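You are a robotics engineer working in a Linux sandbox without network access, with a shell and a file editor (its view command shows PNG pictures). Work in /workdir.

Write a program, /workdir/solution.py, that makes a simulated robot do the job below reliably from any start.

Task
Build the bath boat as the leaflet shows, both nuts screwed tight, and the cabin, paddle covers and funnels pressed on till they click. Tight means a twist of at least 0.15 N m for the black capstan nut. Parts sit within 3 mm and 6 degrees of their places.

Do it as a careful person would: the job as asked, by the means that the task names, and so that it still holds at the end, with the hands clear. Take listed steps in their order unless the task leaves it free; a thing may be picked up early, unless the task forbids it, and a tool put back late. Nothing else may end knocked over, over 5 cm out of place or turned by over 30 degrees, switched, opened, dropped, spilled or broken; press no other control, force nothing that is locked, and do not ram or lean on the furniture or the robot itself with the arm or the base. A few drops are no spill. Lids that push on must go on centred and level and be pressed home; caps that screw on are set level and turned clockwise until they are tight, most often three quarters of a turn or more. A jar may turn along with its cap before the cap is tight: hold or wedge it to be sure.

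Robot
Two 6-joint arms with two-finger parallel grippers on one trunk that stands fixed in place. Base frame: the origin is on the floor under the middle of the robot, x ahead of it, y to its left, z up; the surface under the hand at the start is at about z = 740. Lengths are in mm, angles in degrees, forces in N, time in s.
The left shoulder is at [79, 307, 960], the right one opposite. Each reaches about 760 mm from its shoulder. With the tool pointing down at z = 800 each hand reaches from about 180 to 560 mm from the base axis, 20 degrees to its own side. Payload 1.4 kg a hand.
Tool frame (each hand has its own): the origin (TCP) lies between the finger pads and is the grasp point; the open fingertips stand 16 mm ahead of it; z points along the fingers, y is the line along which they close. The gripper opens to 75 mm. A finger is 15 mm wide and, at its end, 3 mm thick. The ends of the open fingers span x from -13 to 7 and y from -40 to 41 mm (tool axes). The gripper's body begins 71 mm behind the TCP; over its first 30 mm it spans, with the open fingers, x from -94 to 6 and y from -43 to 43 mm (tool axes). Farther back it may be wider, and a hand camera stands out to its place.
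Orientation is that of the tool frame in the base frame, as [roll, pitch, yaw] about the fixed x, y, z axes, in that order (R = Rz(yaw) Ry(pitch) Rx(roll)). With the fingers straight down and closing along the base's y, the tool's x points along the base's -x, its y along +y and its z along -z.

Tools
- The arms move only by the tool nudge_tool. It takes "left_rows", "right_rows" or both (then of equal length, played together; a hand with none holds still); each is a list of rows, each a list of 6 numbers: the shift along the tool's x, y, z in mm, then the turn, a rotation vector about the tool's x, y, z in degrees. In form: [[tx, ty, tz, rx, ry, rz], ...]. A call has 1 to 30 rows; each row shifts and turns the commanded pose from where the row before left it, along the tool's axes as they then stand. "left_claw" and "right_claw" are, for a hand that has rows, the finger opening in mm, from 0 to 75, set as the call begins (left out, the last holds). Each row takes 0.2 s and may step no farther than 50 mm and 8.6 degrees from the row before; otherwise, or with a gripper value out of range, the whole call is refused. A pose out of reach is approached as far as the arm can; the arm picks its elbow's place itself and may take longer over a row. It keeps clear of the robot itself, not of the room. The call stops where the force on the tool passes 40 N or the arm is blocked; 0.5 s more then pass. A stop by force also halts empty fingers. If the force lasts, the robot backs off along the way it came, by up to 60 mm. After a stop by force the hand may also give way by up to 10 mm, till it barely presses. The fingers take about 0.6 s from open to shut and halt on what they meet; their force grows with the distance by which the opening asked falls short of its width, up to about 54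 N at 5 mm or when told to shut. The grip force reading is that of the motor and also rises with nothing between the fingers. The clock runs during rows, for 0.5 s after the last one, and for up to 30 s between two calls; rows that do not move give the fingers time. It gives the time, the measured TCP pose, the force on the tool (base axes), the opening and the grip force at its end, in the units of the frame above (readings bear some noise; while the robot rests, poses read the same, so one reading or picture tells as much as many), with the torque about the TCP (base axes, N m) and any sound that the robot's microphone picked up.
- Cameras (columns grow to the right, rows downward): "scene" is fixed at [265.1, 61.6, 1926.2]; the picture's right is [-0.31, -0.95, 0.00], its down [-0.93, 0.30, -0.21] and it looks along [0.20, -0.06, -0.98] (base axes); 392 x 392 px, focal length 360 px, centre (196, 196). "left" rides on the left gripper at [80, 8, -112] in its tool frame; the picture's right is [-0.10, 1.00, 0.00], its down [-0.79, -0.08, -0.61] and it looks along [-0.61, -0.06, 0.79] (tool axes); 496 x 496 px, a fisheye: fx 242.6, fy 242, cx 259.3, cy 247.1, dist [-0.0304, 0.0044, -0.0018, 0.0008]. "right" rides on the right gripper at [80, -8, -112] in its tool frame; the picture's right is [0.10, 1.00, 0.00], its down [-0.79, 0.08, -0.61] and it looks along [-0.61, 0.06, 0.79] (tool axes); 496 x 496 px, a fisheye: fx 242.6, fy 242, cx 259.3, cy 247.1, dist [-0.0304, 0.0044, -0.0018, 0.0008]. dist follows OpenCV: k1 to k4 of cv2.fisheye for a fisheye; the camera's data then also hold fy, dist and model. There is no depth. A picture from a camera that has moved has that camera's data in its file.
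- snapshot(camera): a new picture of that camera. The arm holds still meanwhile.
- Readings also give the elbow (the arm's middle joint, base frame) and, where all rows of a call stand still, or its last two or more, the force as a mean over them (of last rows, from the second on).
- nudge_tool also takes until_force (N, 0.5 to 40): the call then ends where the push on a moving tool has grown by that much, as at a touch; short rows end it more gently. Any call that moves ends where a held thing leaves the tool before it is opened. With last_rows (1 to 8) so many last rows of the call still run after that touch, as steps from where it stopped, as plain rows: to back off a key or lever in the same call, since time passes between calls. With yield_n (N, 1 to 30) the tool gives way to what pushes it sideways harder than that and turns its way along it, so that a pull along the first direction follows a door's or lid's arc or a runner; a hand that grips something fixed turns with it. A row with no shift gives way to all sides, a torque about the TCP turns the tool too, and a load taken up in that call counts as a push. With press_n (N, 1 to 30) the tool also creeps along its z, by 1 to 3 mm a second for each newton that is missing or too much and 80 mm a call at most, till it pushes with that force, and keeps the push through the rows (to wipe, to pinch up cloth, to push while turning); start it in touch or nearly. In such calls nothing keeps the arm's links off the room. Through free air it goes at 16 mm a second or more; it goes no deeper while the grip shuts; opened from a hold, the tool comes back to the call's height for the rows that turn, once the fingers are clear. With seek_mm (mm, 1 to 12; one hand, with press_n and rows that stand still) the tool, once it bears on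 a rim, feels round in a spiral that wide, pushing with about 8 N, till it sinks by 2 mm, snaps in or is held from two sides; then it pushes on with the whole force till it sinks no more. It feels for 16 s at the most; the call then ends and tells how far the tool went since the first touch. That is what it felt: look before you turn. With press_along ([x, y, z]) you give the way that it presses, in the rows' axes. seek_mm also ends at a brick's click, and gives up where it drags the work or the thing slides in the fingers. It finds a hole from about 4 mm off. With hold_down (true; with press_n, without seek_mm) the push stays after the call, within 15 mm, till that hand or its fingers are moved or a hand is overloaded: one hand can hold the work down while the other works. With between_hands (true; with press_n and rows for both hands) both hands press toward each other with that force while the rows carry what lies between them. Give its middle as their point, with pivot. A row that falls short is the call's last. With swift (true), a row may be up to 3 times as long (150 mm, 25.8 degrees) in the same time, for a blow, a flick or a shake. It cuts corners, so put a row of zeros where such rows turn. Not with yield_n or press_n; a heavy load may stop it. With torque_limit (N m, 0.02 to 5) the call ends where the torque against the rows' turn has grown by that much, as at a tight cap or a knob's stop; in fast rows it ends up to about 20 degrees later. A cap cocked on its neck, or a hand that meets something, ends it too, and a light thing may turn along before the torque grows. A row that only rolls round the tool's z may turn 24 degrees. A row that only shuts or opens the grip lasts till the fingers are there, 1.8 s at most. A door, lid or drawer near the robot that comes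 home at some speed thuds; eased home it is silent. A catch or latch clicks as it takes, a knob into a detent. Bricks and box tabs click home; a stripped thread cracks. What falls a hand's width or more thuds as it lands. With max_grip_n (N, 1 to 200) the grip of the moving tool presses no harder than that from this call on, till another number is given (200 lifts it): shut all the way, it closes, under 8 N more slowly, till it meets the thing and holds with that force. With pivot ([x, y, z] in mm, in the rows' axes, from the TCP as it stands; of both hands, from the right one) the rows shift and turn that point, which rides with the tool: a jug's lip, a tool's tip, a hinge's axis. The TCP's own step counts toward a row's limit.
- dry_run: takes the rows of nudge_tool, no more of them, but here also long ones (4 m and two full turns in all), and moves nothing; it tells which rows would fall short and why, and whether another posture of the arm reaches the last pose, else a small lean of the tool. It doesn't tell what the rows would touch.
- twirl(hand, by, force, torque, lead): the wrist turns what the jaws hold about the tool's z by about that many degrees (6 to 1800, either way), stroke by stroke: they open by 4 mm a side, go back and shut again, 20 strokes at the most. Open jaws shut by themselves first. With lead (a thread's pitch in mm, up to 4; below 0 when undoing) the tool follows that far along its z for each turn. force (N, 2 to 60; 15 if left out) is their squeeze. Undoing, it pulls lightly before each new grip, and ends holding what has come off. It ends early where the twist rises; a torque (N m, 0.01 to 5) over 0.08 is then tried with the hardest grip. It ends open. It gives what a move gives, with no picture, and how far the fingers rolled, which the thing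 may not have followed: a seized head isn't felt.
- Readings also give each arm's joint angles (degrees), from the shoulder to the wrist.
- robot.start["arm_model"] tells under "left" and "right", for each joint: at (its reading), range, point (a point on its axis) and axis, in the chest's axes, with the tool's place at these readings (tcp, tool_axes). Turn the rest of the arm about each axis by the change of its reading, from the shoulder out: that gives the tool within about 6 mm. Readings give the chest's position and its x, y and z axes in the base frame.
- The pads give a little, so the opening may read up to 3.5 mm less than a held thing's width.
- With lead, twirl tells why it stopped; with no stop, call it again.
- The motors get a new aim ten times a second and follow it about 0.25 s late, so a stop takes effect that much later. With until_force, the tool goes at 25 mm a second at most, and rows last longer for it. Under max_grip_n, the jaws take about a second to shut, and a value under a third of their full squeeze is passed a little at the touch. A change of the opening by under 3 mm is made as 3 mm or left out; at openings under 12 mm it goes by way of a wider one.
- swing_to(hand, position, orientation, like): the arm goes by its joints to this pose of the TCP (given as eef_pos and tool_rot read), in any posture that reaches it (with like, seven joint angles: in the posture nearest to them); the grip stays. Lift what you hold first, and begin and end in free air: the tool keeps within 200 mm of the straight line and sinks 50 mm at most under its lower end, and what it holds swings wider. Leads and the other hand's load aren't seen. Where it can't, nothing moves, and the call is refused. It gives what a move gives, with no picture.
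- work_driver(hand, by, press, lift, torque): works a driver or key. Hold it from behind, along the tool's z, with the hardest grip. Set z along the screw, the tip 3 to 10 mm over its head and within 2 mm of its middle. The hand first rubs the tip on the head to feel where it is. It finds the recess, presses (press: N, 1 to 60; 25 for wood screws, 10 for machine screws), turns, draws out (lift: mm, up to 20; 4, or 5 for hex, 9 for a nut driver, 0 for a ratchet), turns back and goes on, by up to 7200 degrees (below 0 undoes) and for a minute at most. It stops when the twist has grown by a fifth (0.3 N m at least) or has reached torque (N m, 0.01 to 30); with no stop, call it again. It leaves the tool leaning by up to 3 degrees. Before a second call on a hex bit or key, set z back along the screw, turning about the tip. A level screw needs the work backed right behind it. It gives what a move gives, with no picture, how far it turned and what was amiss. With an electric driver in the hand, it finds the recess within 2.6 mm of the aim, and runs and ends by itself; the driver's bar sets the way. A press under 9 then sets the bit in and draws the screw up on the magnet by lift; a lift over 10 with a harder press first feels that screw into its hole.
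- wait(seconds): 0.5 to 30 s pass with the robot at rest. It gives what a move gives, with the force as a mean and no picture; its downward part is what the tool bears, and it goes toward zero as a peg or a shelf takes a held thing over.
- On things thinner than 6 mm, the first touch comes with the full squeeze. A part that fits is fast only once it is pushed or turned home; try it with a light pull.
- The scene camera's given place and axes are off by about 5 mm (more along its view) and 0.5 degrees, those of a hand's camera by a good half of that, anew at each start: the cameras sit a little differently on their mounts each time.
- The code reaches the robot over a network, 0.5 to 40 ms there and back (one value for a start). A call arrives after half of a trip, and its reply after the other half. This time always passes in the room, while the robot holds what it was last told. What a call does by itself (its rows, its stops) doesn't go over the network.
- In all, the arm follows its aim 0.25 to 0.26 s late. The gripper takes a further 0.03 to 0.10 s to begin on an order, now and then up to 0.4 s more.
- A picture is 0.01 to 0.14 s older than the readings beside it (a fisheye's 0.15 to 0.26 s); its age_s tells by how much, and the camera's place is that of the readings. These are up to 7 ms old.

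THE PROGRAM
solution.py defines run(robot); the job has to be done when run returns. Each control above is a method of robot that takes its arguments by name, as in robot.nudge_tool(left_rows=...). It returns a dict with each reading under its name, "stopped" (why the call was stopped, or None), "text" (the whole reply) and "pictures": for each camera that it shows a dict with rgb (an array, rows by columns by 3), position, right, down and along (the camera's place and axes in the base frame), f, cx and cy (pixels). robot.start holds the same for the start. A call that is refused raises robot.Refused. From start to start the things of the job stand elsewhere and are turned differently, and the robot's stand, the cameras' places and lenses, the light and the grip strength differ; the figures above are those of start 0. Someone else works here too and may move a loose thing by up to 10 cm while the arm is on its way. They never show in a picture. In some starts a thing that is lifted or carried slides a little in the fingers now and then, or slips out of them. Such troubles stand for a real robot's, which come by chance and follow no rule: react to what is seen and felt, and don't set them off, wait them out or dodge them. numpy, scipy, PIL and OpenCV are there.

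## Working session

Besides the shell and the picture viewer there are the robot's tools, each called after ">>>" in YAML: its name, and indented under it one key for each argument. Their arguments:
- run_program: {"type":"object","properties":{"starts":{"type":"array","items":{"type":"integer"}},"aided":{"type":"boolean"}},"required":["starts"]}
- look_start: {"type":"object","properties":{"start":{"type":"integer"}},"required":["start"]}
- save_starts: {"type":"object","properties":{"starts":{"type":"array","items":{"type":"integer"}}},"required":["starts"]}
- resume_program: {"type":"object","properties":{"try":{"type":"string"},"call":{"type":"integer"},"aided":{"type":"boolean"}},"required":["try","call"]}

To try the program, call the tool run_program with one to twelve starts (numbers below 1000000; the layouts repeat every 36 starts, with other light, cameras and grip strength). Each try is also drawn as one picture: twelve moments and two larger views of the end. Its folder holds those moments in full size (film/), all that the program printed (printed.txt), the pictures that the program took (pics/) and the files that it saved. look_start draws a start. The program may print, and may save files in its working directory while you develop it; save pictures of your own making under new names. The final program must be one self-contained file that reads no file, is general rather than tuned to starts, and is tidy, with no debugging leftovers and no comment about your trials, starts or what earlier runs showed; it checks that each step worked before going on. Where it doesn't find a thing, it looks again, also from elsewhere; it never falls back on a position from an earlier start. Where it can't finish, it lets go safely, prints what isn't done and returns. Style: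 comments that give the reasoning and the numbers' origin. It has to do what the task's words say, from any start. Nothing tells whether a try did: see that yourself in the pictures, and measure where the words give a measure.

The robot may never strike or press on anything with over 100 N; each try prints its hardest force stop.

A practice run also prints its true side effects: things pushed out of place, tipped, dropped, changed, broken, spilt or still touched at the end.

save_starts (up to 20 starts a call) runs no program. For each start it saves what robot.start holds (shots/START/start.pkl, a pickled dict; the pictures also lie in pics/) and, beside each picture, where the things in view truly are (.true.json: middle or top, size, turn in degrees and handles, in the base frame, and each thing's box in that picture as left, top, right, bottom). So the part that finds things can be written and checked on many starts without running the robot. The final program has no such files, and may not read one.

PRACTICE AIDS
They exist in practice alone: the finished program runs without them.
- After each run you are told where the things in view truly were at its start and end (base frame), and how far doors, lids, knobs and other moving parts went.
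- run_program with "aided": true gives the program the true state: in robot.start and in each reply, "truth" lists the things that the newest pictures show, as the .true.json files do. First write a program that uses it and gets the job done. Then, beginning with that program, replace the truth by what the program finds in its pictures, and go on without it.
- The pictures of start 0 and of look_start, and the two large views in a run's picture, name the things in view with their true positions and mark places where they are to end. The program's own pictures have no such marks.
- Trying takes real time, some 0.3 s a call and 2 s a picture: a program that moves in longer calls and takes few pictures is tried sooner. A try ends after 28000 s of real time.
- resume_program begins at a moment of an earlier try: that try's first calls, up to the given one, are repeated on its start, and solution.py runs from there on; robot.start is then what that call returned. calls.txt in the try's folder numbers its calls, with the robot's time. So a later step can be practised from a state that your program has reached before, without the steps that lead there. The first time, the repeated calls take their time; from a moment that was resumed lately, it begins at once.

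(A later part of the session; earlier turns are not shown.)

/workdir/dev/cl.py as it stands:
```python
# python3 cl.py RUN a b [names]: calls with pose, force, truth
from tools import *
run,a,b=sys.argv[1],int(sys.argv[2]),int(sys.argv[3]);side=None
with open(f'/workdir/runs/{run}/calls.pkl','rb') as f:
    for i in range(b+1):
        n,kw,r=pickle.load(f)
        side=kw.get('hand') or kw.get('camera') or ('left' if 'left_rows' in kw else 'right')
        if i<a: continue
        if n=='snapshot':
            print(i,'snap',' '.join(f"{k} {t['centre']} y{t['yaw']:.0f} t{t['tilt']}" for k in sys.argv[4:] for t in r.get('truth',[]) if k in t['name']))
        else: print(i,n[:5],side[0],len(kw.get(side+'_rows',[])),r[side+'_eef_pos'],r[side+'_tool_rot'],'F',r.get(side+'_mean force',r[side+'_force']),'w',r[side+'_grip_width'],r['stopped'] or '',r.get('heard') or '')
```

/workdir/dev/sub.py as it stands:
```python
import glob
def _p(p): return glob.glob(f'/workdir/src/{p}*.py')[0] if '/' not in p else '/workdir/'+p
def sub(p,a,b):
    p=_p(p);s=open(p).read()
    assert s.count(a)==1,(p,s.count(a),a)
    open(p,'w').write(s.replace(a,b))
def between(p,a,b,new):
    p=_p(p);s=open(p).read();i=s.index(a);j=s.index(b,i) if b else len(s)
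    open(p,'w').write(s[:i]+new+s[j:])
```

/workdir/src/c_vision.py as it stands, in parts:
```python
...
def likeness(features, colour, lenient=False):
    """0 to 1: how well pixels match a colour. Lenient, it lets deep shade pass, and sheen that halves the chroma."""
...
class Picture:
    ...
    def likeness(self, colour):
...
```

View /workdir/tmp/m.png

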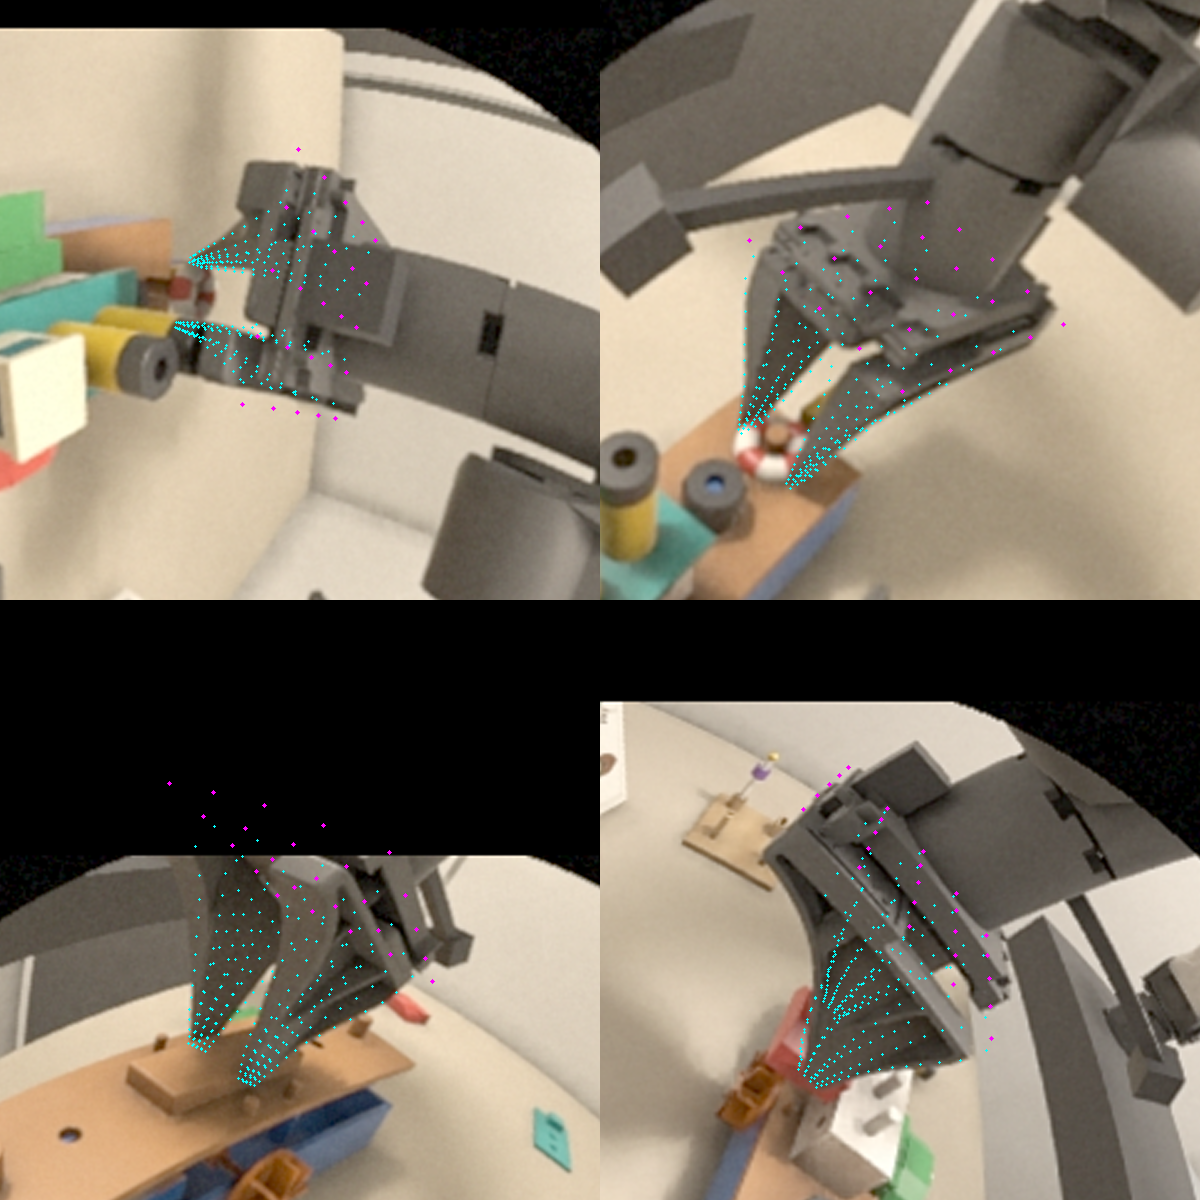

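```bash
cd /workdir/dev && cat > e3.py <<'E'
from sub import sub, between
sub('g_motion',"""    back -= np.interp(z, [4, 14], [2.3, 0])   # their slanted backs touch that much sooner than they look
""","""    back = np.interp(z, [-54, -11, 4, 16], [-94, -28.2, -17.1, -5.9])   # their backs flare out, unseen by the hand's camera
""")
sub('g_motion',"""    back, front, thick = (np.interp(z, sections[:, 0], sections[:, k]) for k in (1, 2, 3))""","""    front, thick = (np.interp(z, sections[:, 0], sections[:, k]) for k in (2, 3))""")
sub('c_vision',"""    if colour == STRIPED:
        return np.maximum(likeness(features, RED, lenient), likeness""","""    if colour == STRIPED:   # red, white, and the pink that blur makes of the two
        return np.maximum(likeness(features, RED, True), likeness""")
E
python3 e3.py; cd ..; dev/lg 029_15 15 "see " | head -12;  dev/lg 029_15 13 "see "
```

```text
== 15 life ring call 1093
 pick life ring left at [409 205] lean 0 w 35 skew 0 cost 1.7 call 1093
 held: span 34.0 pinch [-1.5 -0.1 12.9] planned [0 0 13.5] turned [-0 -1.3 -0]
 insert life ring lean 1 call 1103
 vantage 80 [50 119] 1.0 335 143
 aside [-0 0 0] [-1 1 1 -1 -1 1]
 hover [0 0] [0.7 2 2.4] [-0.2 0.2 0.3] [-0.1 0 0.8]
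 hover [0 0] [-0.5 -2 2.9] [3.3 -0.1 0.1] [0.3 0 0.4]
 hover [0 0] [0.4 0.8 3.3] [-3.7 0.1 -0.2] [0.3 0 0.5]
 down [-0.1 1.1 -6.5] [0.2 -0.1 0.7]
 home [0 1.1 1.3] [-0.4 0.5 2.4]
 there [0.1 0.7 1.7] [-5.2 0.3 -0.2] [-0.4 0.5 2.4]
== 13 second funnel call 953
 pick second funnel right at [460 -196] lean 10 w 21.2 skew 0 cost 7.3 call 953
 held: span 20.7 pinch [0.6 -0.2 6.7] planned [0 0 8] turned [0 0.7 -0.3]
 put second funnel at [412 -400] lean 9 call 963
 pick second funnel right at [411 -401] lean 40 w 21.2 skew 0 cost 4.2 call 972
 held: span 20.7 pinch [-1.6 -0.2 9.6] planned [0 0 11] turned [0.2 -0 0.6]
 insert second funnel lean 50 call 983
 vantage 80 [164 294] 0.9 213 111
 aside [-0 -8 0] [1 1 1 -1 1 1]
 hover [0 0] [-0.2 -0.5 2.4] [-0.2 -0.2 -0.2] [-0.1 -0.1 0.7]
 down [-0.6 -0.5 -6.1] [0.2 -0.4 0.6]
 home [-0.3 -0.2 2.7] [0.2 -0.1 1.7]
 there [-0.2 -0.1 2.6] [-0 -0.1 0] [0.2 -0.1 1.7]
 misfit 2 [-0 -0.2 1.7 -0.2 -0.4 -0]
 pushed left 10 [7.2 1.1 -1.1] [-0.2 0.7 11.7]
 pushed left 18 [5.4 2.8 -2.9] [-0.4 1.4 19.6]
 pushed left 25 [3 5.1 -10.4] [-0.6 1 24.9]
 pushed left 31 [2.5 5.3 -11.2] [-0.8 1.4 31.7]
 pushed left 35 [2.3 5.2 -11.9] [-1.3 1.6 34.7]
 SETBACK the second funnel does not click
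 misfit 2 [0.2 0.6 2.4 1.1 -0.6 0]
 pushed left 10 [1.7 -7.8 -2.2] [0.5 -0.1 14.2]
 pushed left 18 [-0.6 -5.7 -5] [-1 0.4 20.8]
 pushed left 25 [-2.6 -4.1 -11.3] [-1.9 0.4 25.1]
 pushed left 31 [-2.3 -3.6 -12.4] [-1.8 0.6 30]
 pushed left 35 [-2.4 -3.2 -12.9] [-2.4 1 33.7]
 SETBACK the second funnel does not click
 misfit 2 [-0 0.5 2.4 0.6 0.3 -0]
 pushed right 10 [4.6 3.2 -2.3] [0.9 0.4 11.2]
 pushed right 18 [4 2.2 -5.1] [-0.6 -0.3 20]
 pushed right 25 [1.4 0.5 -11.6] [-1.2 -0.4 24.5]
 pushed right 31 [1 -0.1 -12.6] [-1 0.1 30.6]
 pushed right 35 [1 -0.4 -13.2] [-2.1 -0.9 34.1]
 #1057 {'heard': 'snap'}
 TRUE second funnel [-1.1 -0.4 0.5] yaw 23.0 tilt 0 hull [441.0, 11.0, 770.0] -94.0
 cpu 10
```

```bash
cd /workdir; grep TRUE runs/029_start13/log.txt | cut -c1-120; dev/lg 029_13 8 "sightings" | head -70
```

```text
  TRUE rudder [ 1.1 -0.5  0.4] yaw -177.0 tilt 0 hull [402.0, 15.0, 770.0] -84.0
  TRUE wheels [-1.   0.4  0.2] yaw 0.0 tilt 15 hull [401.0, 15.0, 770.0] -84.0
  TRUE ballast bar [0.4 0.9 0.4] yaw 0.0 tilt 0 hull [401.0, 15.0, 770.0] -84.0
  TRUE deck [-0.9  0.3  0.9] yaw 0.0 tilt 0 hull [401.0, 15.0, 770.0] -84.0
  TRUE first nut [0.2 0.8 0. ] yaw 138.0 tilt 0 hull [409.0, 13.0, 770.0] -81.0
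  TRUE second nut [0.2 0.6 0. ] yaw 150.0 tilt 0 hull [551.0, 0.0, 770.0] -134.0
  TRUE cabin [1.  0.5 0. ] yaw 0.0 tilt 0 hull [552.0, 0.0, 770.0] -134.0
  TRUE green cover [ 0.1 -0.1  0.5] yaw -1.0 tilt 0 hull [552.0, -1.0, 770.0] -134.0
== 8 cabin call 653
 pick cabin right at [391 -198] lean 0 w 35.6 skew 0 cost 11.6 call 653
 #656 see r cabin 1.23/771
 #658 see r cabin 1.14/908
 #662 see r cabin 1.02/1329
 held: span 34.9 pinch [-0.3 0 6.9] planned [0 0 8] turned [0.1 0 0.3]
 put cabin at [328 -232] lean 0 call 662
 #665 see r cabin 0.97/1321
 #672 see r cabin 1.20/744
 pick cabin left at [326 -232] lean 40 w 35.6 skew 0 cost 7.5 call 672
 #675 see l cabin 0.94/326
 #679 see l cabin 0.95/260
 #685 see l cabin! 0.52/88
 held: span 35.1 pinch [-0.8 0 7.3] planned [0 0 8] turned [0 -0.1 -0]
 put cabin at [496 236] lean 50 call 685
 #688 see l cabin 1.09/318
 #696 see l cabin 1.01/454
 pick cabin left at [499 235] lean 10 w 39.0 skew 0 cost 0.5 call 696
 #698 see l cabin 1.16/422
 #701 see l cabin 1.17/449
 #707 see l cabin 0.88/472
 held: span 38.9 pinch [-0.4 0 7.5] planned [0 0 8] turned [-0.4 -0.4 0.1]
 insert cabin lean 10 call 707
 vantage 80 [479 365] 1.0 239 129
 #710 see l cabin 0.81/571 deck! 0.03/362 hull! 0.00/0
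 #711 see r deck! 0.07/288 hull! 0.02/165 cabin 1.05/457
 SETBACK the boat is not where it was
 find deck call 714
 found at [529 -10 791] up [0 0 1] call 720
 put cabin at [256 56] lean 10 call 720
 #723 see l cabin 0.89/472
 #730 see l cabin 0.92/410
 pick cabin right at [258 55] lean 30 w 39.0 skew 0 cost 2.5 call 730
 #733 see r cabin 1.10/364
 #735 see r cabin 0.89/395
 #740 see r cabin 0.81/409
 held: span 38.9 pinch [2.1 -0 7.2] planned [-0 0 8] turned [-0.2 0.1 0.1]
 insert cabin lean 30 call 740
 vantage 80 [545 653] 0.99 238 135
 #743 see r cabin 1.04/534 deck 1.30/359 hull! 0.00/0
 #744 see l deck 0.91/293 hull 1.33/351 cabin 1.04/535
 aside [-0 0 0] [1 1 1 -1 1 -1]
 #746 see r cabin 1.03/559 deck 1.29/372 hull! 0.00/0
 #747 see l deck 1.22/484 hull 1.31/247 cabin 1.08/509
 hover [0 0] [-1.5 -1.9 1.5] [-0.2 0.3 -0.1] [-1 -0.9 0.2]
 #749 see r cabin 1.06/558 deck 1.29/354 hull! 0.00/0
 #750 see l deck 1.23/484 hull 1.32/247 cabin 1.06/513
 hover [0 0] [0.8 0.8 5.2] [0.1 -0.2 -0.1] [-0.3 0.2 0.1]
 down [0.1 0.3 -6.3] [0.4 -0 0.7]
 home [0.2 0.3 2] [0.1 -0.4 1.7]
 #753 see r cabin 1.08/566 deck 1.25/397 hull! 0.00/0
 #754 see l deck 1.22/476 hull 1.34/246 cabin 1.05/471
 there [0.1 0.2 2.5] [-0.1 0.2 -0.2] [0.1 -0.4 1.7]
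 #758 see l deck 1.20/478 hull 1.38/245 cabin 1.13/645
 #759 see r deck 1.23/546 hull! 0.00/0 cabin 1.19/490
 misfit 2 [0 -0.2 1.6 -0.4 -0.4 -0.1]
 #762 see r deck 1.30/407 hull 0.76/27 cabin 1.02/635
 #765 see r deck 1.21/454 hull 0.68/30 cabin 1.02/734
 pushed right 10 [2.2 -0.3 -3.2] [-1.1 -0.7 12.1]
 #769 {'heard': 'snap'}
 pushed right 18 [-0.9 -1.8 -8.2] [-0 -0.7 19.8]
 TRUE cabin [1 0.5 0] yaw 0.0 tilt 0 hull [552.0, 0.0, 770.0] -134.0
 cpu 21
```

```bash
cd /workdir; dev/lg 029_13 7 "sightings|see " | tail -42; dev/lg 029_15 15 "see " | sed -n '13,40p'
```

```text
 hover [0 0] [2 -0.5 7.7] [0.8 -1.7 0.2] [-1.2 1.6 0.2]
 hover [0 0] [-0.1 -1.8 4.6] [0 0.5 -0] [0.3 -0.5 0.5]
 hover [0 0] [-0.6 0.5 -0.1] [0.3 0.4 0.2] [0.7 -0.9 1.1]
 down [0.3 0.8 -1.9] [-0.2 0.5 0.1]
 hover [0 0] [1.2 -1.4 5.5] [-0.1 -0 0] [-0.8 1.1 0.3]
 hover [0 0] [-0 0.1 1.3] [0.1 0.1 -0.2] [-0.8 1.3 0.2]
 down [1.4 -1.4 -0.2] [1.2 -1.5 2.4]
 hover [0 -0.2] [-0.3 1.4 -1.6] [0.3 0.1 -0] [-0.7 0.8 -0.1]
 hover [0 -0.2] [2.2 -1.2 8.5] [1.1 -2.6 -0] [-0.2 0.9 0.4]
 hover [0 -0.2] [-0.1 -1.5 2] [-0.8 1.4 0.1] [-0.1 0.1 0.4]
 down [0.7 -1.6 0.6] [1.7 -2.2 3.5]
 hover [0.2 -0.2] [0.5 -0.8 4.9] [-0.2 -0.1 -0.2] [0.6 -0.1 0.5]
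 down [1.3 -1.1 -0.7] [-1.4 2 1.1]
 hover [0.2 0] [0.9 -0.9 3.9] [-0.1 -0.1 -0.1] [0.1 0 0.1]
 down [1.5 -1.4 0.1] [1.3 -2.4 3.9]
 hover [0 0] [-1 0.5 0.4] [0.3 0.4 -0.1] [0.3 -0.1 0.3]
 down [0.6 -1.2 -0.7] [0.2 -0.4 1.1]
 hover [0.2 0] [-0.1 0.7 -1.2] [0.2 0.2 0.1] [1.1 -1.2 -0]
 down [0.4 0.5 -2.6] [0.6 -0.9 0.6]
 home [0.2 0.8 7.5] [0.4 -0.3 0.7]
 there [-0 0.9 6.7] [0.6 -0.6 -0] [0.4 -0.3 0.7]
 misfit 2 [0.4 0.4 6.4 -0.2 -1.7 -0]
 screw right 135 180 3.0456813562293075 6.418680168790161
 stroke 179 [0.1 1 -0.1] [0.07, 0.04, 0.02] 25.1 [-3.5 3.4 0]
 stroke 179 [2.3 1.1 1.4] [-0.01, 0.1, 0.06] 24.9 [1.4 5.5 -0]
 stroke 180 [1.1 1.3 -1.9] [0.07, 0.07, 0.04] 25.1 [4.1 2 -0.6]
 stroke 180 [3.1 0.1 1.4] [0.06, 0.14, 0.04] 25.1 [0.4 1 -2.1]
 stroke 179 [1.3 1.2 3.4] [-0.09, 0.05, 0.05] 24.9 [0.8 5 -0.3]
 stroke 179 [-0.1 1 -0.2] [0.04, 0.05, 0.03] 24.9 [1.6 4.8 -0.1]
 stroke 179 [1.5 2.2 1.3] [-0.11, 0.22, 0.02] 24.9 [-0.8 5.8 0.4]
 stroke 180 [1.6 1.4 0.9] [-0.03, 0.16, 0.07] 25.1 [2.2 2.7 -1.1]
 stroke 179 [0.9 1.7 0.9] [-0.04, 0.18, 0.02] 24.9 [1.1 7.5 -0.2]
 stroke 179 [0.8 0.9 1.5] [0.01, 0.12, 0.03] 25.1 [3.7 8 1.4]
 stroke 179 [1.4 1.4 1] [0.05, 0.14, 0.05] 25.1 [0.4 7.3 -0.6]
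 stroke 179 [0.7 0.8 1.4] [-0.07, 0.25, 0.02] 25.1 [-0.6 4.4 -0.8]
 #644 {'stopped': 'stopped in row 12 (right hand): the torque grew by the amount asked; the commanded pose is 
 tighten 3 0.22 0.22 [1.2 0.1 17.2]
 tighten 6 0.33 0.33 [0.5 -0.9 16.8]
 stroke 75 [-4.7 -2.1 0.9] [0.12, -0.16, 0.05] 24.9 [13.2 4.3 -0.7]
 misfit 1 [0.7 -0.3 0.5 -0.3 0.4 -0]
 TRUE second nut [0.2 0.6 0] yaw 150.0 tilt 0 hull [551.0, 0.0, 770.0] -134.0
 cpu 12
 hover [0 0] [-1.2 -0.6 3] [-0.5 0.1 -0.1] [-0 0.4 0.6]
 hover [0 0] [-0.9 0.4 1.8] [0.1 0.1 0.1] [-0.7 0.6 0.2]
 down [-0.4 -0.1 -2.1] [0.4 0.7 4.2]
 hover [0 0] [-0.1 0.7 2.3] [-0.1 -0.2 0.1] [0.1 0.2 0.6]
 down [-0.3 0.4 -2.7] [-0.6 0.7 1.8]
 home [0.3 -0.1 12.1] [-0.7 1.5 8.2]
 there [-0.3 -0.4 9.5] [1.3 -0.2 0] [0.7 0.1 0.5]
 hover [0 -0.2] [-1.6 -1.3 3.6] [-0.1 0 -0] [-0.6 0.8 0.4]
 hover [0 -0.2] [-0.1 -0.5 4.6] [-0.2 -0.2 0.1] [0.5 -0.5 0.3]
 down [-0.2 -0.8 -0.2] [-0.3 1.2 4.9]
 hover [0 0] [-0.9 0.8 3.3] [0.1 0.1 -0.1] [-0.8 0.6 0.6]
 down [1.3 -1 -0.3] [0.2 0.1 3.1]
 hover [0.2 0] [2.7 -0.4 5.2] [-0.1 -0.1 0.1] [0.2 0.3 0.6]
 hover [0.2 0] [1.1 -0.1 5.1] [-0.2 -0.1 0.2] [-0 0.4 1.1]
 down [-0.2 0.5 1.3] [0 1.3 6.1]
 hover [0 0] [-0.6 0.3 2.6] [0.2 0.2 -0] [-0.4 0.5 0.9]
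 down [-0.1 -0.2 0.3] [-0.5 0.7 3]
 hover [0.2 0] [-0.4 0 1.3] [0.2 0.1 0.1] [0.3 0.1 0.7]
 down [-0.6 -0.3 0.6] [0.1 1.1 3.6]
 hover [0.2 -0.2] [0.6 -0.9 4.4] [-0.2 -0.3 0] [-0.6 0.5 0.7]
 down [0 -0.8 0.9] [0.5 0.9 5]
 hover [0.2 0] [0.3 -0.5 1.3] [0.1 0.1 0.1] [0.1 -0.2 0.2]
 down [0.5 -1 0.5] [0.3 0.1 3.5]
 hover [0.2 0] [0.2 0.1 4.3] [-0.1 -0.1 -0.1] [-0.3 0.5 0.7]
 down [1.3 -0.8 1.3] [0.3 0.7 5.8]
 hover [-0.8 -0.8] [-1.2 -0.1 2.3] [0.1 0 -0.1] [-0.3 0.3 0.7]
 down [-0.3 -0.9 0.6] [-0.5 0.7 3.2]
 hover [-0.5 -1] [-0.5 0.3 2.3] [0 -0 0.1] [0.6 -0.2 0.2]
```

```bash
cd /workdir/dev; python3 cl.py 029_start13 560 655 hull | grep snap | tr '\n' ';' | sed 's/snap hull//g; s/, 770.0//g; s/ t0//g'; echo; python3 cl.py 029_start13 625 652 hull | cut -c1-150
```

```text
563  [410.0, 11.0] y-81;570  [413.0, 12.0] y-80;577  [416.0, 14.0] y-79;583  [418.0, 12.0] y-78;590  [420.0, 13.0] y-77;597  [423.0, 14.0] y-76;604  [425.0, 15.0] y-75;611  [427.0, 15.0] y-74;618  [431.0, 16.0] y-73;625  [435.0, 19.0] y-71;632  [438.0, 20.0] y-70;639  [443.0, 18.0] y-71;651  [551.0, 0.0] y-134;653  [551.0, 0.0] y-134;
625 snap hull [435.0, 19.0, 770.0] y-71 t0
626 nudge r 3 [467.1, -58.1, 816.6] [-175.8, 0.3, -47.6] F [-2.69, -2.03, 0.09] w 40.0  
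627 nudge r 3 [462.8, -60.8, 809.3] [-177.2, 0.5, -47.6] F [0.21, -0.43, 0.64] w 40.0  
628 nudge r 3 [468.0, -65.2, 810.4] [-176.6, 0.4, -48.4] F [1.21, 1.08, -0.58] w 40.0  
629 nudge r 5 [467.1, -64.6, 807.5] [-177.5, 1.0, -48.3] F [-2.78, -1.81, 6.67] w 25.1  
630 nudge r 27 [467.1, -57.1, 808.3] [178.3, -1.6, 133.3] F [1.4, 1.4, 1.0] w 25.1  
631 nudge r 29 [470.0, -63.3, 809.8] [-176.9, 0.6, -47.8] F [1.66, 1.51, -0.03] w 40.0  
632 snap hull [438.0, 20.0, 770.0] y-70 t0
633 nudge r 3 [468.5, -60.3, 809.9] [-176.9, 0.5, -47.3] F [-0.15, -0.43, -0.57] w 40.0  
634 nudge r 3 [467.7, -60.1, 810.0] [-176.9, 0.5, -47.8] F [0.99, 0.34, -0.09] w 40.0  
635 nudge r 3 [471.1, -66.4, 809.9] [-176.9, 0.5, -48.7] F [-0.35, -0.14, -0.33] w 40.0  
636 nudge r 5 [470.4, -65.6, 806.6] [-177.8, 1.2, -48.5] F [-4.07, -1.92, 7.78] w 25.1  
637 nudge r 27 [470.7, -59.9, 807.9] [178.1, -1.6, 133.2] F [0.7, 0.8, 1.4] w 25.1  
638 nudge r 29 [474.0, -63.8, 810.3] [-177.0, 0.7, -47.9] F [1.14, 0.55, -0.37] w 40.0  
639 snap hull [443.0, 18.0, 770.0] y-71 t0
640 nudge r 3 [473.9, -62.3, 810.2] [-176.8, 0.2, -47.5] F [2.79, 1.53, -0.22] w 40.0  
641 nudge r 3 [473.9, -62.3, 810.1] [-176.8, 0.2, -47.5] F [2.25, 0.94, -0.5] w 40.0  
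642 nudge r 3 [473.9, -62.3, 810.1] [-176.8, 0.2, -47.5] F [2.15, 1.34, -0.11] w 40.0  
643 nudge r 5 [473.0, -63.0, 806.9] [-177.6, 0.7, -47.1] F [-3.56, -1.72, 7.52] w 25.1  
644 nudge r 27 [484.8, -60.0, 808.0] [-179.0, 3.2, -121.5] F [2.1, 1.8, -0.1] w 25.1 stopped in row 12 (right hand): the torque grew by the amount ask
645 nudge r 5 [484.0, -59.7, 804.0] [-179.3, 3.3, -121.5] F [2.31, 0.98, 15.97] w 24.9  
646 nudge r 3 [484.2, -60.4, 803.4] [-179.3, 3.3, -121.9] F [1.23, 0.13, 17.25] w 24.9  
647 nudge r 3 [484.5, -60.2, 803.5] [-179.4, 3.1, -123.8] F [0.47, -0.9, 16.84] w 24.9  
648 swing r 0 [484.6, -60.5, 807.6] [-179.2, 3.1, -123.5] F [-4.7, -2.1, 0.9] w 24.9  
649 nudge r 2 [485.1, -59.9, 807.7] [-179.0, 3.3, -123.7] F [0.07, 0.19, 0.06] w 39.9  
650 nudge r 8 [487.4, -59.5, 858.3] [-178.5, 4.2, -123.6] F [-4.02, -2.25, -0.27] w 39.9  
651 snap hull [551.0, 0.0, 770.0] y-134 t0
652 nudge r 16 [436.7, -33.7, 861.7] [-173.1, -12.9, -65.5] F [2.27, 2.37, 0.04] w 74.8  
```

```bash
cd /workdir; grep -h -A1 tighten runs/029*/log.txt runs/028*/log.txt | grep -E "tighten|stroke" | awk '/tighten/{printf "%s:%s ",$2,$3} /stroke/{printf "| %s ;",$2}' | fold -w 200; echo; dev/lg 029_14 7 "sightings|see " | head -48 | cut -c1-70 | paste - - | column -t -s$'\t'; cat dev/pk2.py
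```

```text
3:0.09 6:0.14 9:0.24 12:0.25 15:0.33 | 190 ;3:0.21 6:0.31 | 21 ;3:0.28 | 173 ;3:0.21 6:0.31 | 18 ;3:0.15 6:0.28 | 8 ;3:0.22 6:0.33 | 75 ;3:0.19 6:0.32 | 22 ;3:0.32 | 128 ;3:0.24 6:0.35 | 177 ;3:0.2 6:
0.26 9:0.32 | 176 ;3:0.27 6:0.35 | 178 ;3:0.12 6:0.27 9:0.33 | 15 ;3:0.18 6:0.29 | 23 ;3:0.22 6:0.22 9:0.32 | 171 ;3:0.13 6:0.27 9:0.29 | 17 ;3:0.24 6:0.28 | 178 ;3:0.14 6:0.27 9:0.3 | 19 ;3:0.19 6:0.
25 9:0.28 | 8 ;3:0.17 6:0.22 9:0.28 | 185 ;3:0.24 6:0.23 9:0.29 | 184 ;3:0.18 6:0.21 9:0.32 | 20 ;3:0.14 6:0.26 9:0.38 | 16 ;3:0.13 6:0.25 9:0.33 | 170 ;3:0.13 6:0.23 9:0.27 12:0.32 | 28 ;3:0.24 6:0.3
5 | 177 ;3:0.24 6:0.32 | 20 ;3:0.15 6:0.22 9:0.3 | 138 ;3:0.16 6:0.2 9:0.27 12:0.28 | 22 ;3:0.15 6:0.24 9:0.26 12:0.39 | 30 ;3:0.2 6:0.2 9:0.25 12:0.34 | 27 ;3:0.31 | 178 ;3:0.13 6:0.23 9:0.29 | 32 ;
# scatter of pecks per part in the boat's frame: green = sank
import re,glob,sys,numpy as np,cv2
num=lambda l:[float(x) for x in re.findall(r'-?\d+\.\d*',l)]
D={};M={}
for f in sorted(sum([glob.glob(f'/workdir/runs/{p}*/log.txt') for p in sys.argv[1:]],[])):
    txt=open(f).read()
    for sec in txt.split('\n== ')[1:]:
        L=sec.split('\n');name=' '.join(L[0].split()[1:-2]);T=[l for l in L if 'TRUE' in l]
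        if not T: continue
        name=name.replace('first ','').replace('second ','')
        a=np.radians(num(T[0])[-1]);R=np.array([[np.cos(a),np.sin(a)],[-np.sin(a),np.cos(a)]])
        for i,l in enumerate(L):
            if l.startswith('   hover'): h=num(l)
            if l.startswith('   down'):
                d=num(l);k=np.clip(h[4]/max(h[4]-min(d[2],-2.5),.1),0,1);p=np.array(h[2:4])*(1-k)+k*np.array(d[:2])
                D.setdefault(name,[]).append((*(R@p),d[2]<-2.3))
            if l.startswith('   misfit'): m=num(l);M.setdefault(name,[]).append((*(R@m[:2]),m[2],*(R@m[3:5]),m[5]))
ims=[]
np.set_printoptions(precision=2,suppress=True)
for name,v in D.items():
    v=np.array(v);im=np.full((260,260,3),255,np.uint8)
    for k in range(-3,4): cv2.line(im,(130+40*k,0),(130+40*k,260),(200-80*(k==0),)*3);cv2.line(im,(0,130+40*k),(260,130+40*k),(200-80*(k==0),)*3)
    for x,y,s in v[np.argsort(v[:,2])]: cv2.circle(im,(int(130+40*x),int(130-40*y)),3+int(s),(0,170,0) if s else (0,0,255),-1)
    cv2.putText(im,name,(3,15),0,.55,(0,0,0));ims.append(im)
    print(f'{name:12s}{int(v[:,2].sum())}/{len(v)} hit',v[v[:,2]>0,:2].mean(0),'seated',np.median(M[name],0),np.median(np.abs(M[name]-np.median(M[name],0)),0)[:3])
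while len(ims)%5: ims.append(ims[0]*0)
cv2.imwrite('/workdir/tmp/m.png',np.vstack([np.hstack(ims[i:i+5]) for i in range(0,len(ims),5)]))bash: column: command not found
```

```bash
cd /workdir; dev/lg 029_14 7 "sightings|see " | head -56 | cut -c1-70 | paste - - ; python3 dev/pk2.py 029
```

```text
== 7 second nut call 300	 pick second nut left at [707 202] lean 40 w 26 skew 0 cost 6.3 call 3
 held: span 24.8 pinch [-5.1 0.1 9.8] planned [0 0 11] turned [-0.1 0.	 put second nut at [268 -136] lean 40 call 310
 pick second nut right at [269 -139] lean 0 w 26 skew 0 cost 0.1 call 	 held: span 25.1 pinch [1.3 -0 7.8] planned [0 0 8] turned [-0.2 1.6 0
 insert second nut lean 2 call 331	 vantage 80 [84 62] 1.0 264 128
 aside [-0 0 0] [1 1 1 -1 1 -1]	 hover [0 0] [7.8 -1.3 3.6] [0.5 0.3 -0.3] [-0 0.3 0.4]
 hover [0 0] [-0.2 -1.3 2.7] [-1.2 -0.3 -0.5] [0.2 -0 0.5]	 hover [0 0] [0.8 -0.6 3.4] [1.3 0.9 0.1] [-0.1 -0.1 0.7]
 down [1.9 0.7 1.6] [0.5 -0.1 4]	 hover [0 0] [-0.3 0.3 5] [-1.2 -0.9 -0.1] [0 0 0.6]
 down [-1.2 0.3 -5.7] [0.2 -0.2 0.7]	 there [-0.3 -0.8 7.2] [-5.5 -4.1 -0.3] [0.2 -0.2 0.7]
 hover [0 0] [1 -1.8 3] [-5.8 -4.5 -0.2] [0.4 0.3 0.8]	 hover [0 0] [-1.4 0.5 2.3] [6.1 4.5 0] [0.3 -0.2 0.6]
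 hover [0 0] [1.1 -1.2 3.5] [-5.6 -4.4 -0.2] [0.1 -0.3 0.7]	 hover [0 0] [-1 2.4 3.4] [5.9 4.3 0.2] [0.1 -0.2 0.5]
 hover [0 0] [0.2 -1.1 3.3] [-6.1 -4.5 -0.5] [0 -0.5 0.9]	 down [0.9 -0.6 -5.5] [-0.4 -0.3 0.5]
 there [0.7 -1 8.4] [-7.1 -5.7 -0.5] [-0.4 -0.3 0.5]	 hover [0 0] [-1.5 1.5 3.6] [7.1 5.5 0] [-0.2 -0.4 0.4]
 hover [0 0] [1.5 -1.1 3.1] [-5.5 -3.9 -0.4] [-0.2 -0.6 0.9]	 hover [0 0] [0.5 1.7 4] [5.3 3.8 0.1] [0.2 0.1 1]
 hover [0 0] [1.3 -1.2 3.5] [-5.6 -4.3 -0.3] [0 -0.2 0.8]	 hover [0 0] [-1.1 1.3 3] [5.9 4.5 0.2] [0.1 -0.3 0.6]
 hover [0 0] [1 -1.6 4.5] [-5.9 -4.5 -0.2] [0.1 -0.1 0.8]	 hover [0 0] [-0.2 1.8 3.4] [6 4.9 0.1] [0.4 0.3 0.8]
 hover [0 0] [2.2 -0.8 3.1] [-6.6 -5.2 -0.1] [0.2 -0.3 0.8]	 hover [0 0] [-1.9 1.6 4] [6.5 4.9 0] [0.3 -0.2 0.9]
 hover [0 0] [1.8 -1 1.8] [-6.4 -5.2 -0.1] [0.3 -0.2 0.7]	 hover [0 0] [-1.9 2.2 3.8] [6.3 4.7 0.1] [0.2 -0.2 0.8]
 SETBACK the second nut does not go on	 insert second nut lean 4 call 411
 vantage 77 [28 198] 1.0 300 148	 aside [-0 0 0] [1 1 1 -1 1 -1]
 hover [0 0] [-1.1 -2 1.9] [1.8 1.5 1.7] [0.3 -0.1 0.7]	 hover [0 0] [-0.4 0.4 2.3] [0.1 -0 0.4] [0.4 -0 0.5]
 down [-0.8 -0.1 -5.4] [-0.2 -0.4 0.7]	 home [-0.6 0.4 8] [0.1 -0.1 2.1]
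 there [-0.5 -0.4 6.7] [-4.6 -0.4 0.3] [0.1 -0.1 2.1]	 misfit 2 [-0.4 -0.3 7.2 -0.3 0.4 -0]
 screw right 90 135 4.042393296065833 7.193176972887613	 stroke 134 [0.9 0.5 0.7] [-0.07, 0.14, 0.02] 25.7 [-0.6 1.1 -1.8]
 stroke 134 [1.6 1.6 1.7] [0.0, -0.09, 0.04] 25.1 [-0.5 1.6 -0.1]	 stroke 135 [1.8 -0.1 0.8] [-0.11, -0.04, 0.02] 25.1 [1.2 0.2 -0.7]
 stroke 135 [2.7 0.7 0.5] [0.03, -0.03, 0.04] 25.1 [-1 1.6 -0.9]	 stroke 135 [2.8 1.2 2.1] [-0.11, -0.03, 0.04] 25.1 [1.7 0 -0.1]
 stroke 135 [0.9 0.9 0.8] [-0.02, -0.1, 0.05] 24.8 [0.8 -0.6 -0.8]	 stroke 134 [2.1 0.5 1.8] [-0.15, -0.15, 0.03] 24.8 [1.4 0.2 0.5]
 stroke 135 [2 1.4 -0.3] [-0.07, 0.08, 0.06] 25.1 [-0.5 1.8 -0.9]	 stroke 135 [2 1 1.3] [-0.13, -0.02, 0.05] 24.8 [0.6 -0.2 -0.7]
 stroke 135 [1.5 -0.7 1] [-0.04, 0.12, 0.04] 24.8 [2.1 -0.6 -0.6]	 stroke 135 [2.2 2.3 1] [-0.19, 0.19, 0.02] 25.1 [0.7 0.6 -0.3]
rudder      8/13 hit [-0.18  0.25] seated [0.45 0.16 0.35 0.02 0.07 0.55] [0.31 0.12 0.15]
wheels      8/8 hit [-0.04 -0.13] seated [-0.17 -0.1   0.    0.1   0.02 -0.05] [0.27 0.56 0.05]
ballast bar 9/36 hit [ 0.03 -0.07] seated [ 0.45  0.33  0.05  0.12 -0.16 -0.05] [0.41 0.3  0.45]
deck        9/9 hit [ 0.01 -0.21] seated [ 0.32 -0.14  0.6  -0.21  0.08  0.  ] [0.48 0.41 0.15]
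nut         22/40 hit [-0.02  0.08] seated [ 0.    0.03  0.5  -0.41 -0.49  0.  ] [0.31 0.18 3.4 ]
cabin       7/7 hit [-0.1   0.12] seated [ 0.34 -0.02  1.6   0.02 -0.01 -0.1 ] [0.2  0.14 0.1 ]
green cover 8/18 hit [-0.3  -0.45] seated [-0.16 -0.25  1.2   0.52 -0.16 -0.15] [0.24 0.31 0.15]
red cover   7/17 hit [-0.14  0.43] seated [ 0.    0.2   1.4  -0.61 -0.15  0.2 ] [0.13 0.44 0.2 ]
roof        6/10 hit [-0.34  0.05] seated [-0.03  0.18  0.25 -0.61  0.09 -0.15] [0.3  0.38 0.05]
funnel      13/34 hit [ 0.13 -0.03] seated [-0.25 -0.02  1.7  -0.01 -0.44  0.  ] [0.77 0.22 0.3 ]
wheelhouse  6/7 hit [-0.02 -0.07] seated [ 0.01 -0.2  -0.9  -0.25 -0.16 -0.1 ] [0.19 0.28 0.2 ]
life ring   9/42 hit [-0.15 -0.09] seated [-0.25  0.31  1.    0.42  0.45  0.  ] [0.28 0.58 0.1 ]
mast        6/6 hit [ 0.2  -0.06] seated [0.1  0.23 1.5  0.01 0.14 0.  ] [0.44 0.14 0.1 ]
```

View /workdir/tmp/m.png

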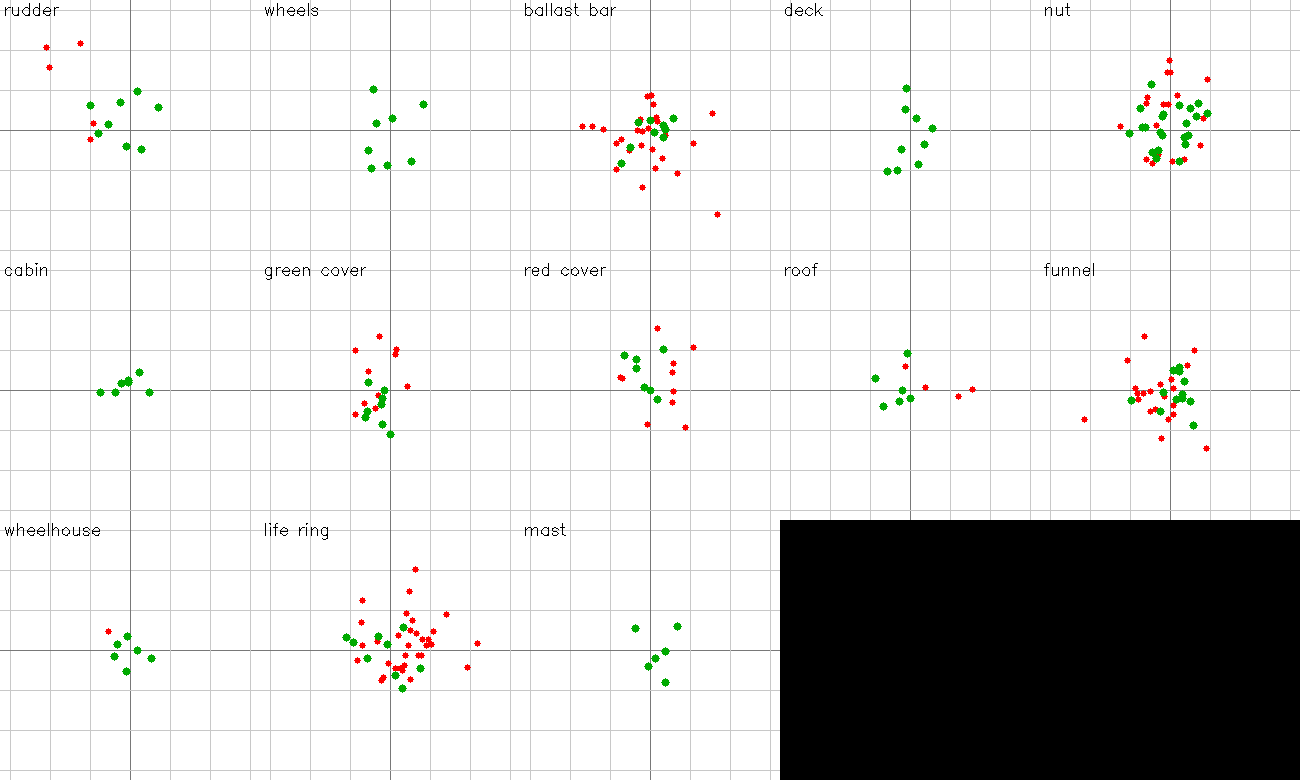

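```bash
cd /workdir/dev; ./lg 029_14 7 "sightings" | sed -n '28,46p' | cut -c1-70; python3 cl.py 029_start14 356 363 nut | cut -c1-130; python3 lk.py 029_start14 357:"second nut" 358:"second nut" 360:"second nut" 361:"second nut" N=300 cols=4
```

```text
 hover [0 0] [0.8 -0.6 3.4] [1.3 0.9 0.1] [-0.1 -0.1 0.7]
 down [1.9 0.7 1.6] [0.5 -0.1 4]
 #347 see r nut 1.18/125 deck 1.16/380 hull! 0.00/0
 #348 see l deck 1.21/195 hull 1.17/69 nut 1.04/30
 hover [0 0] [-0.3 0.3 5] [-1.2 -0.9 -0.1] [0 0 0.6]
 down [-1.2 0.3 -5.7] [0.2 -0.2 0.7]
 #350 see r nut 1.00/124 deck 1.18/392 hull! 0.00/0
 #351 see l deck 1.16/159 hull 1.27/58 nut 1.03/27
 there [-0.3 -0.8 7.2] [-5.5 -4.1 -0.3] [0.2 -0.2 0.7]
 #353 see r nut 1.16/126 deck 1.14/379 hull! 0.00/0
 #354 see l deck 1.25/222 hull 1.25/82 nut 1.31/35
 #356 see r nut 1.14/125 deck 1.08/373 hull! 0.00/0
 #357 see l deck 1.22/180 hull 1.29/65 nut 0.92/27
 hover [0 0] [1 -1.8 3] [-5.8 -4.5 -0.2] [0.4 0.3 0.8]
 #359 see r nut 0.99/126 deck 1.05/405 hull! 0.00/0
 #360 see l deck 1.26/206 hull 1.25/69 nut 1.23/59
 hover [0 0] [-1.4 0.5 2.3] [6.1 4.5 0] [0.3 -0.2 0.6]
 #362 see r nut 1.16/125 deck 1.19/350 hull! 0.00/0
 #363 see l deck 1.22/180 hull 1.23/65 nut 1.05/27
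356 snap nut [383.0, -102.0, 812.0] y127 t2 nut [393.0, 58.0, 795.0] y-48 t0
357 snap nut [383.0, -102.0, 812.0] y127 t2 nut [393.0, 58.0, 795.0] y-48 t0
358 nudge r 11 [381.5, -107.3, 817.7] [178.3, 4.9, -54.8] F [0.27, -0.16, 0.56] w 25.1  
359 snap nut [383.0, -102.0, 811.0] y127 t5 nut [393.0, 58.0, 795.0] y-48 t0
360 snap nut [383.0, -102.0, 811.0] y127 t5 nut [393.0, 58.0, 795.0] y-48 t0
361 nudge r 10 [381.9, -106.7, 817.9] [178.2, -2.8, -54.5] F [0.1, -0.28, 0.69] w 25.1  
362 snap nut [383.0, -102.0, 812.0] y127 t2 nut [393.0, 58.0, 795.0] y-48 t0
363 snap nut [383.0, -102.0, 812.0] y127 t2 nut [393.0, 58.0, 795.0] y-48 t0Traceback (most recent call last):
  File "/workdir/dev/lk.py", line 23, in <module>
    if __name__=='__main__': main(*sys.argv[1:])
                             ~~~~^^^^^^^^^^^^^^^
  File "/workdir/dev/lk.py", line 13, in main
    n=int(w[0]);ls=[l for l in L if l[0]==n];_,T,side,mount,op,_,_,_,_,poses=ls[-1]
                                                                             ~~^^^^
IndexError: list index out of range
```

View /workdir/tmp/m.png

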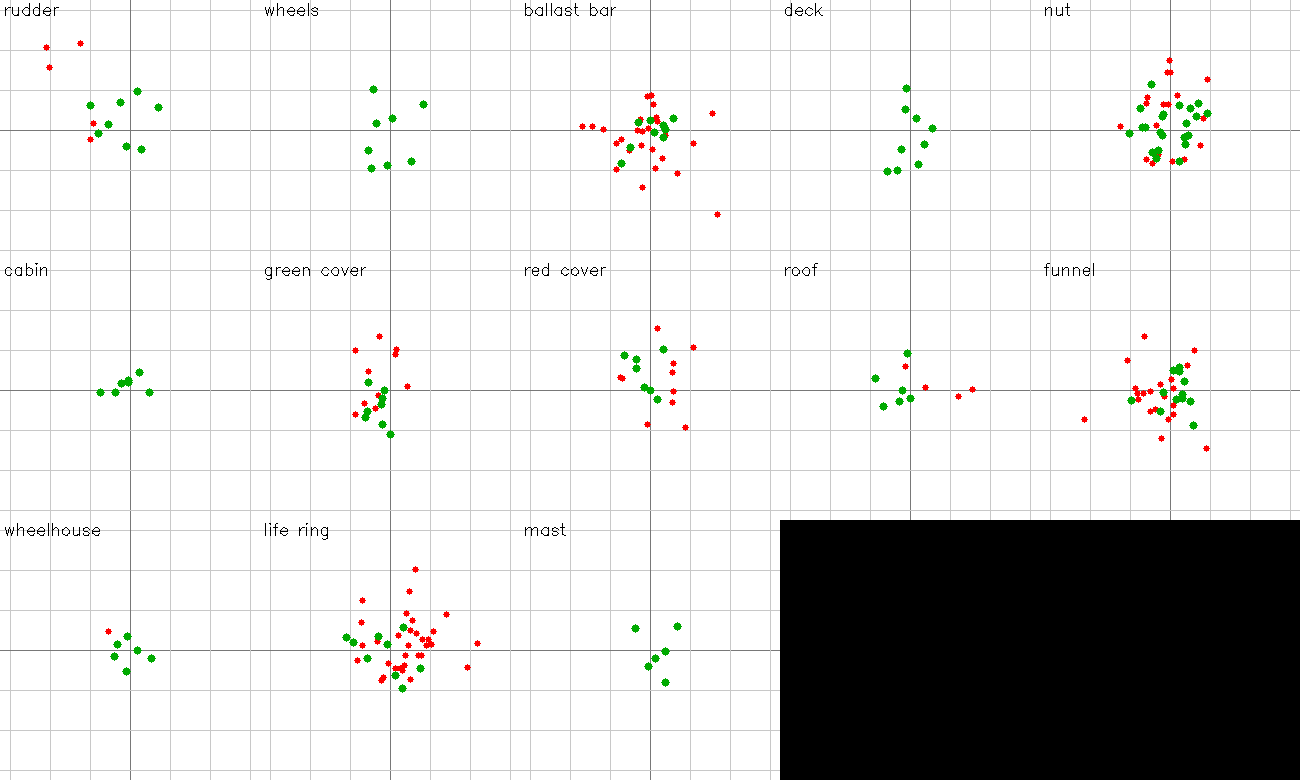

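```bash
cd /workdir; for d in runs/028* runs/029*; do echo -n "${d:5} "; awk '/^==/{if(f)printf "%s:%s ",n,f; f="";n=$2} /pushed/{f=$3} /not click/{printf "X"}' $d/log.txt; echo; done; grep -B5 -A1 "fingers missed" runs/029*/log.txt | grep -v sightings | sed -E 's/runs.029_start//; s/.log.txt-//; s/ +/ /g' | cut -c1-110
```

```text
028_start1 8:18 9:10 XXXXXXX10:35 12:18 13:18 
028_start10 8:18 9:18 10:10 12:18 13:18 
028_start2 8:10 9:18 10:18 12:18 13:18 
028_start3 8:18 9:18 10:18 12:10 13:18 
028_start4 8:18 9:18 10:10 12:18 13:18 
028_start6 8:10 9:18 10:10 12:10 X13:31 
028_start7 8:18 9:18 10:10 12:18 13:18 
028_start8 8:18 9:10 
029_start11 8:18 9:18 10:18 12:18 13:18 
029_start12 8:18 9:10 10:10 12:18 13:25 
029_start13 8:18 9:10 
029_start14 8:18 9:18 10:18 12:10 13:10 
029_start15 8:18 9:10 10:18 12:10 XX13:35 
029_start4 8:18 9:10 10:10 12:10 13:18 
029_start8 9:10 10:18 
029_start9 8:18 9:18 10:10 12:10 13:18 
12 misfit 5 [ 1.2 -2.9 1.9 -6.8 -1.7 0.2]
12 SETBACK the ballast bar does not sit right
12 pick ballast bar right at [404. -46.] lean 7 w 17.6 skew 0 cost 1.2 call 206
12 #208 see r bar 1.33/152
12 #210 see r bar 1.22/178
12/log.txt: SETBACK the fingers missed the ballast bar
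12 pick ballast bar left at [405. -46.] lean 17 w 17.6 skew 0 cost 1.3 call 215
--
12 #529 see r cabin 1.21/458
12 #535 see r cabin 1.23/597
12 pick cabin left at [ 363. -233.] lean 40 w 35.6 skew 0 cost 7.5 call 535
12 #538 see l cabin 1.07/399
12 #544 see l cabin 1.05/358
12/log.txt: SETBACK the fingers missed the cabin
12 pick cabin right at [ 364. -232.] lean 40 w 35.6 skew 0 cost 8.7 call 551
--
14 cpu 11
14== 9 green cover call 591
14 pick green cover left at [359. 181.] lean 20 w 56.0 skew -36 cost 13.0 call 591
14 #594 see l cover 1.29/299
14 #600 see l cover 1.30/343
14/log.txt: SETBACK the fingers missed the green cover
14 pick green cover left at [359. 180.] lean 0 w 36.5 skew 12 cost 13.2 call 607
--
8 #412 see r deck 1.22/495 hull 1.14/93 nut 0.89/108
8 #413 see l deck 1.29/675 hull! 0.00/0 nut 1.25/96
8 misfit 2 [-0.4 -1.1 -4.8 -2.1 -4.3 0. ]
8 screw right 125 180 3.0808601134052362 0.0
8 #418 see r deck 1.16/336 hull! 0.00/0
8/log.txt: SETBACK the fingers missed the second nut
8 #428 see r deck 1.05/480 hull! 0.00/0 nut 1.16/135
--
9 #94 see r rudde 1.29/238
9 #101 see r rudde 1.11/240
9 pick rudder right at [ 374. -243.] lean 32 w 27 skew 0 cost 7.1 call 101
9 #103 see r rudde 0.87/193
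9 #105 see r rudde 1.20/187
9/log.txt: SETBACK the fingers missed the rudder
9 pick rudder right at [ 374. -244.] lean 32 w 27 skew 0 cost 9.1 call 110
9 #112 see r rudde 0.83/195
9 #114 see r rudde 1.18/189
9/log.txt: SETBACK the fingers missed the rudder
9 pick rudder right at [ 373. -242.] lean 42 w 27 skew 0 cost 10.0 call 119
```

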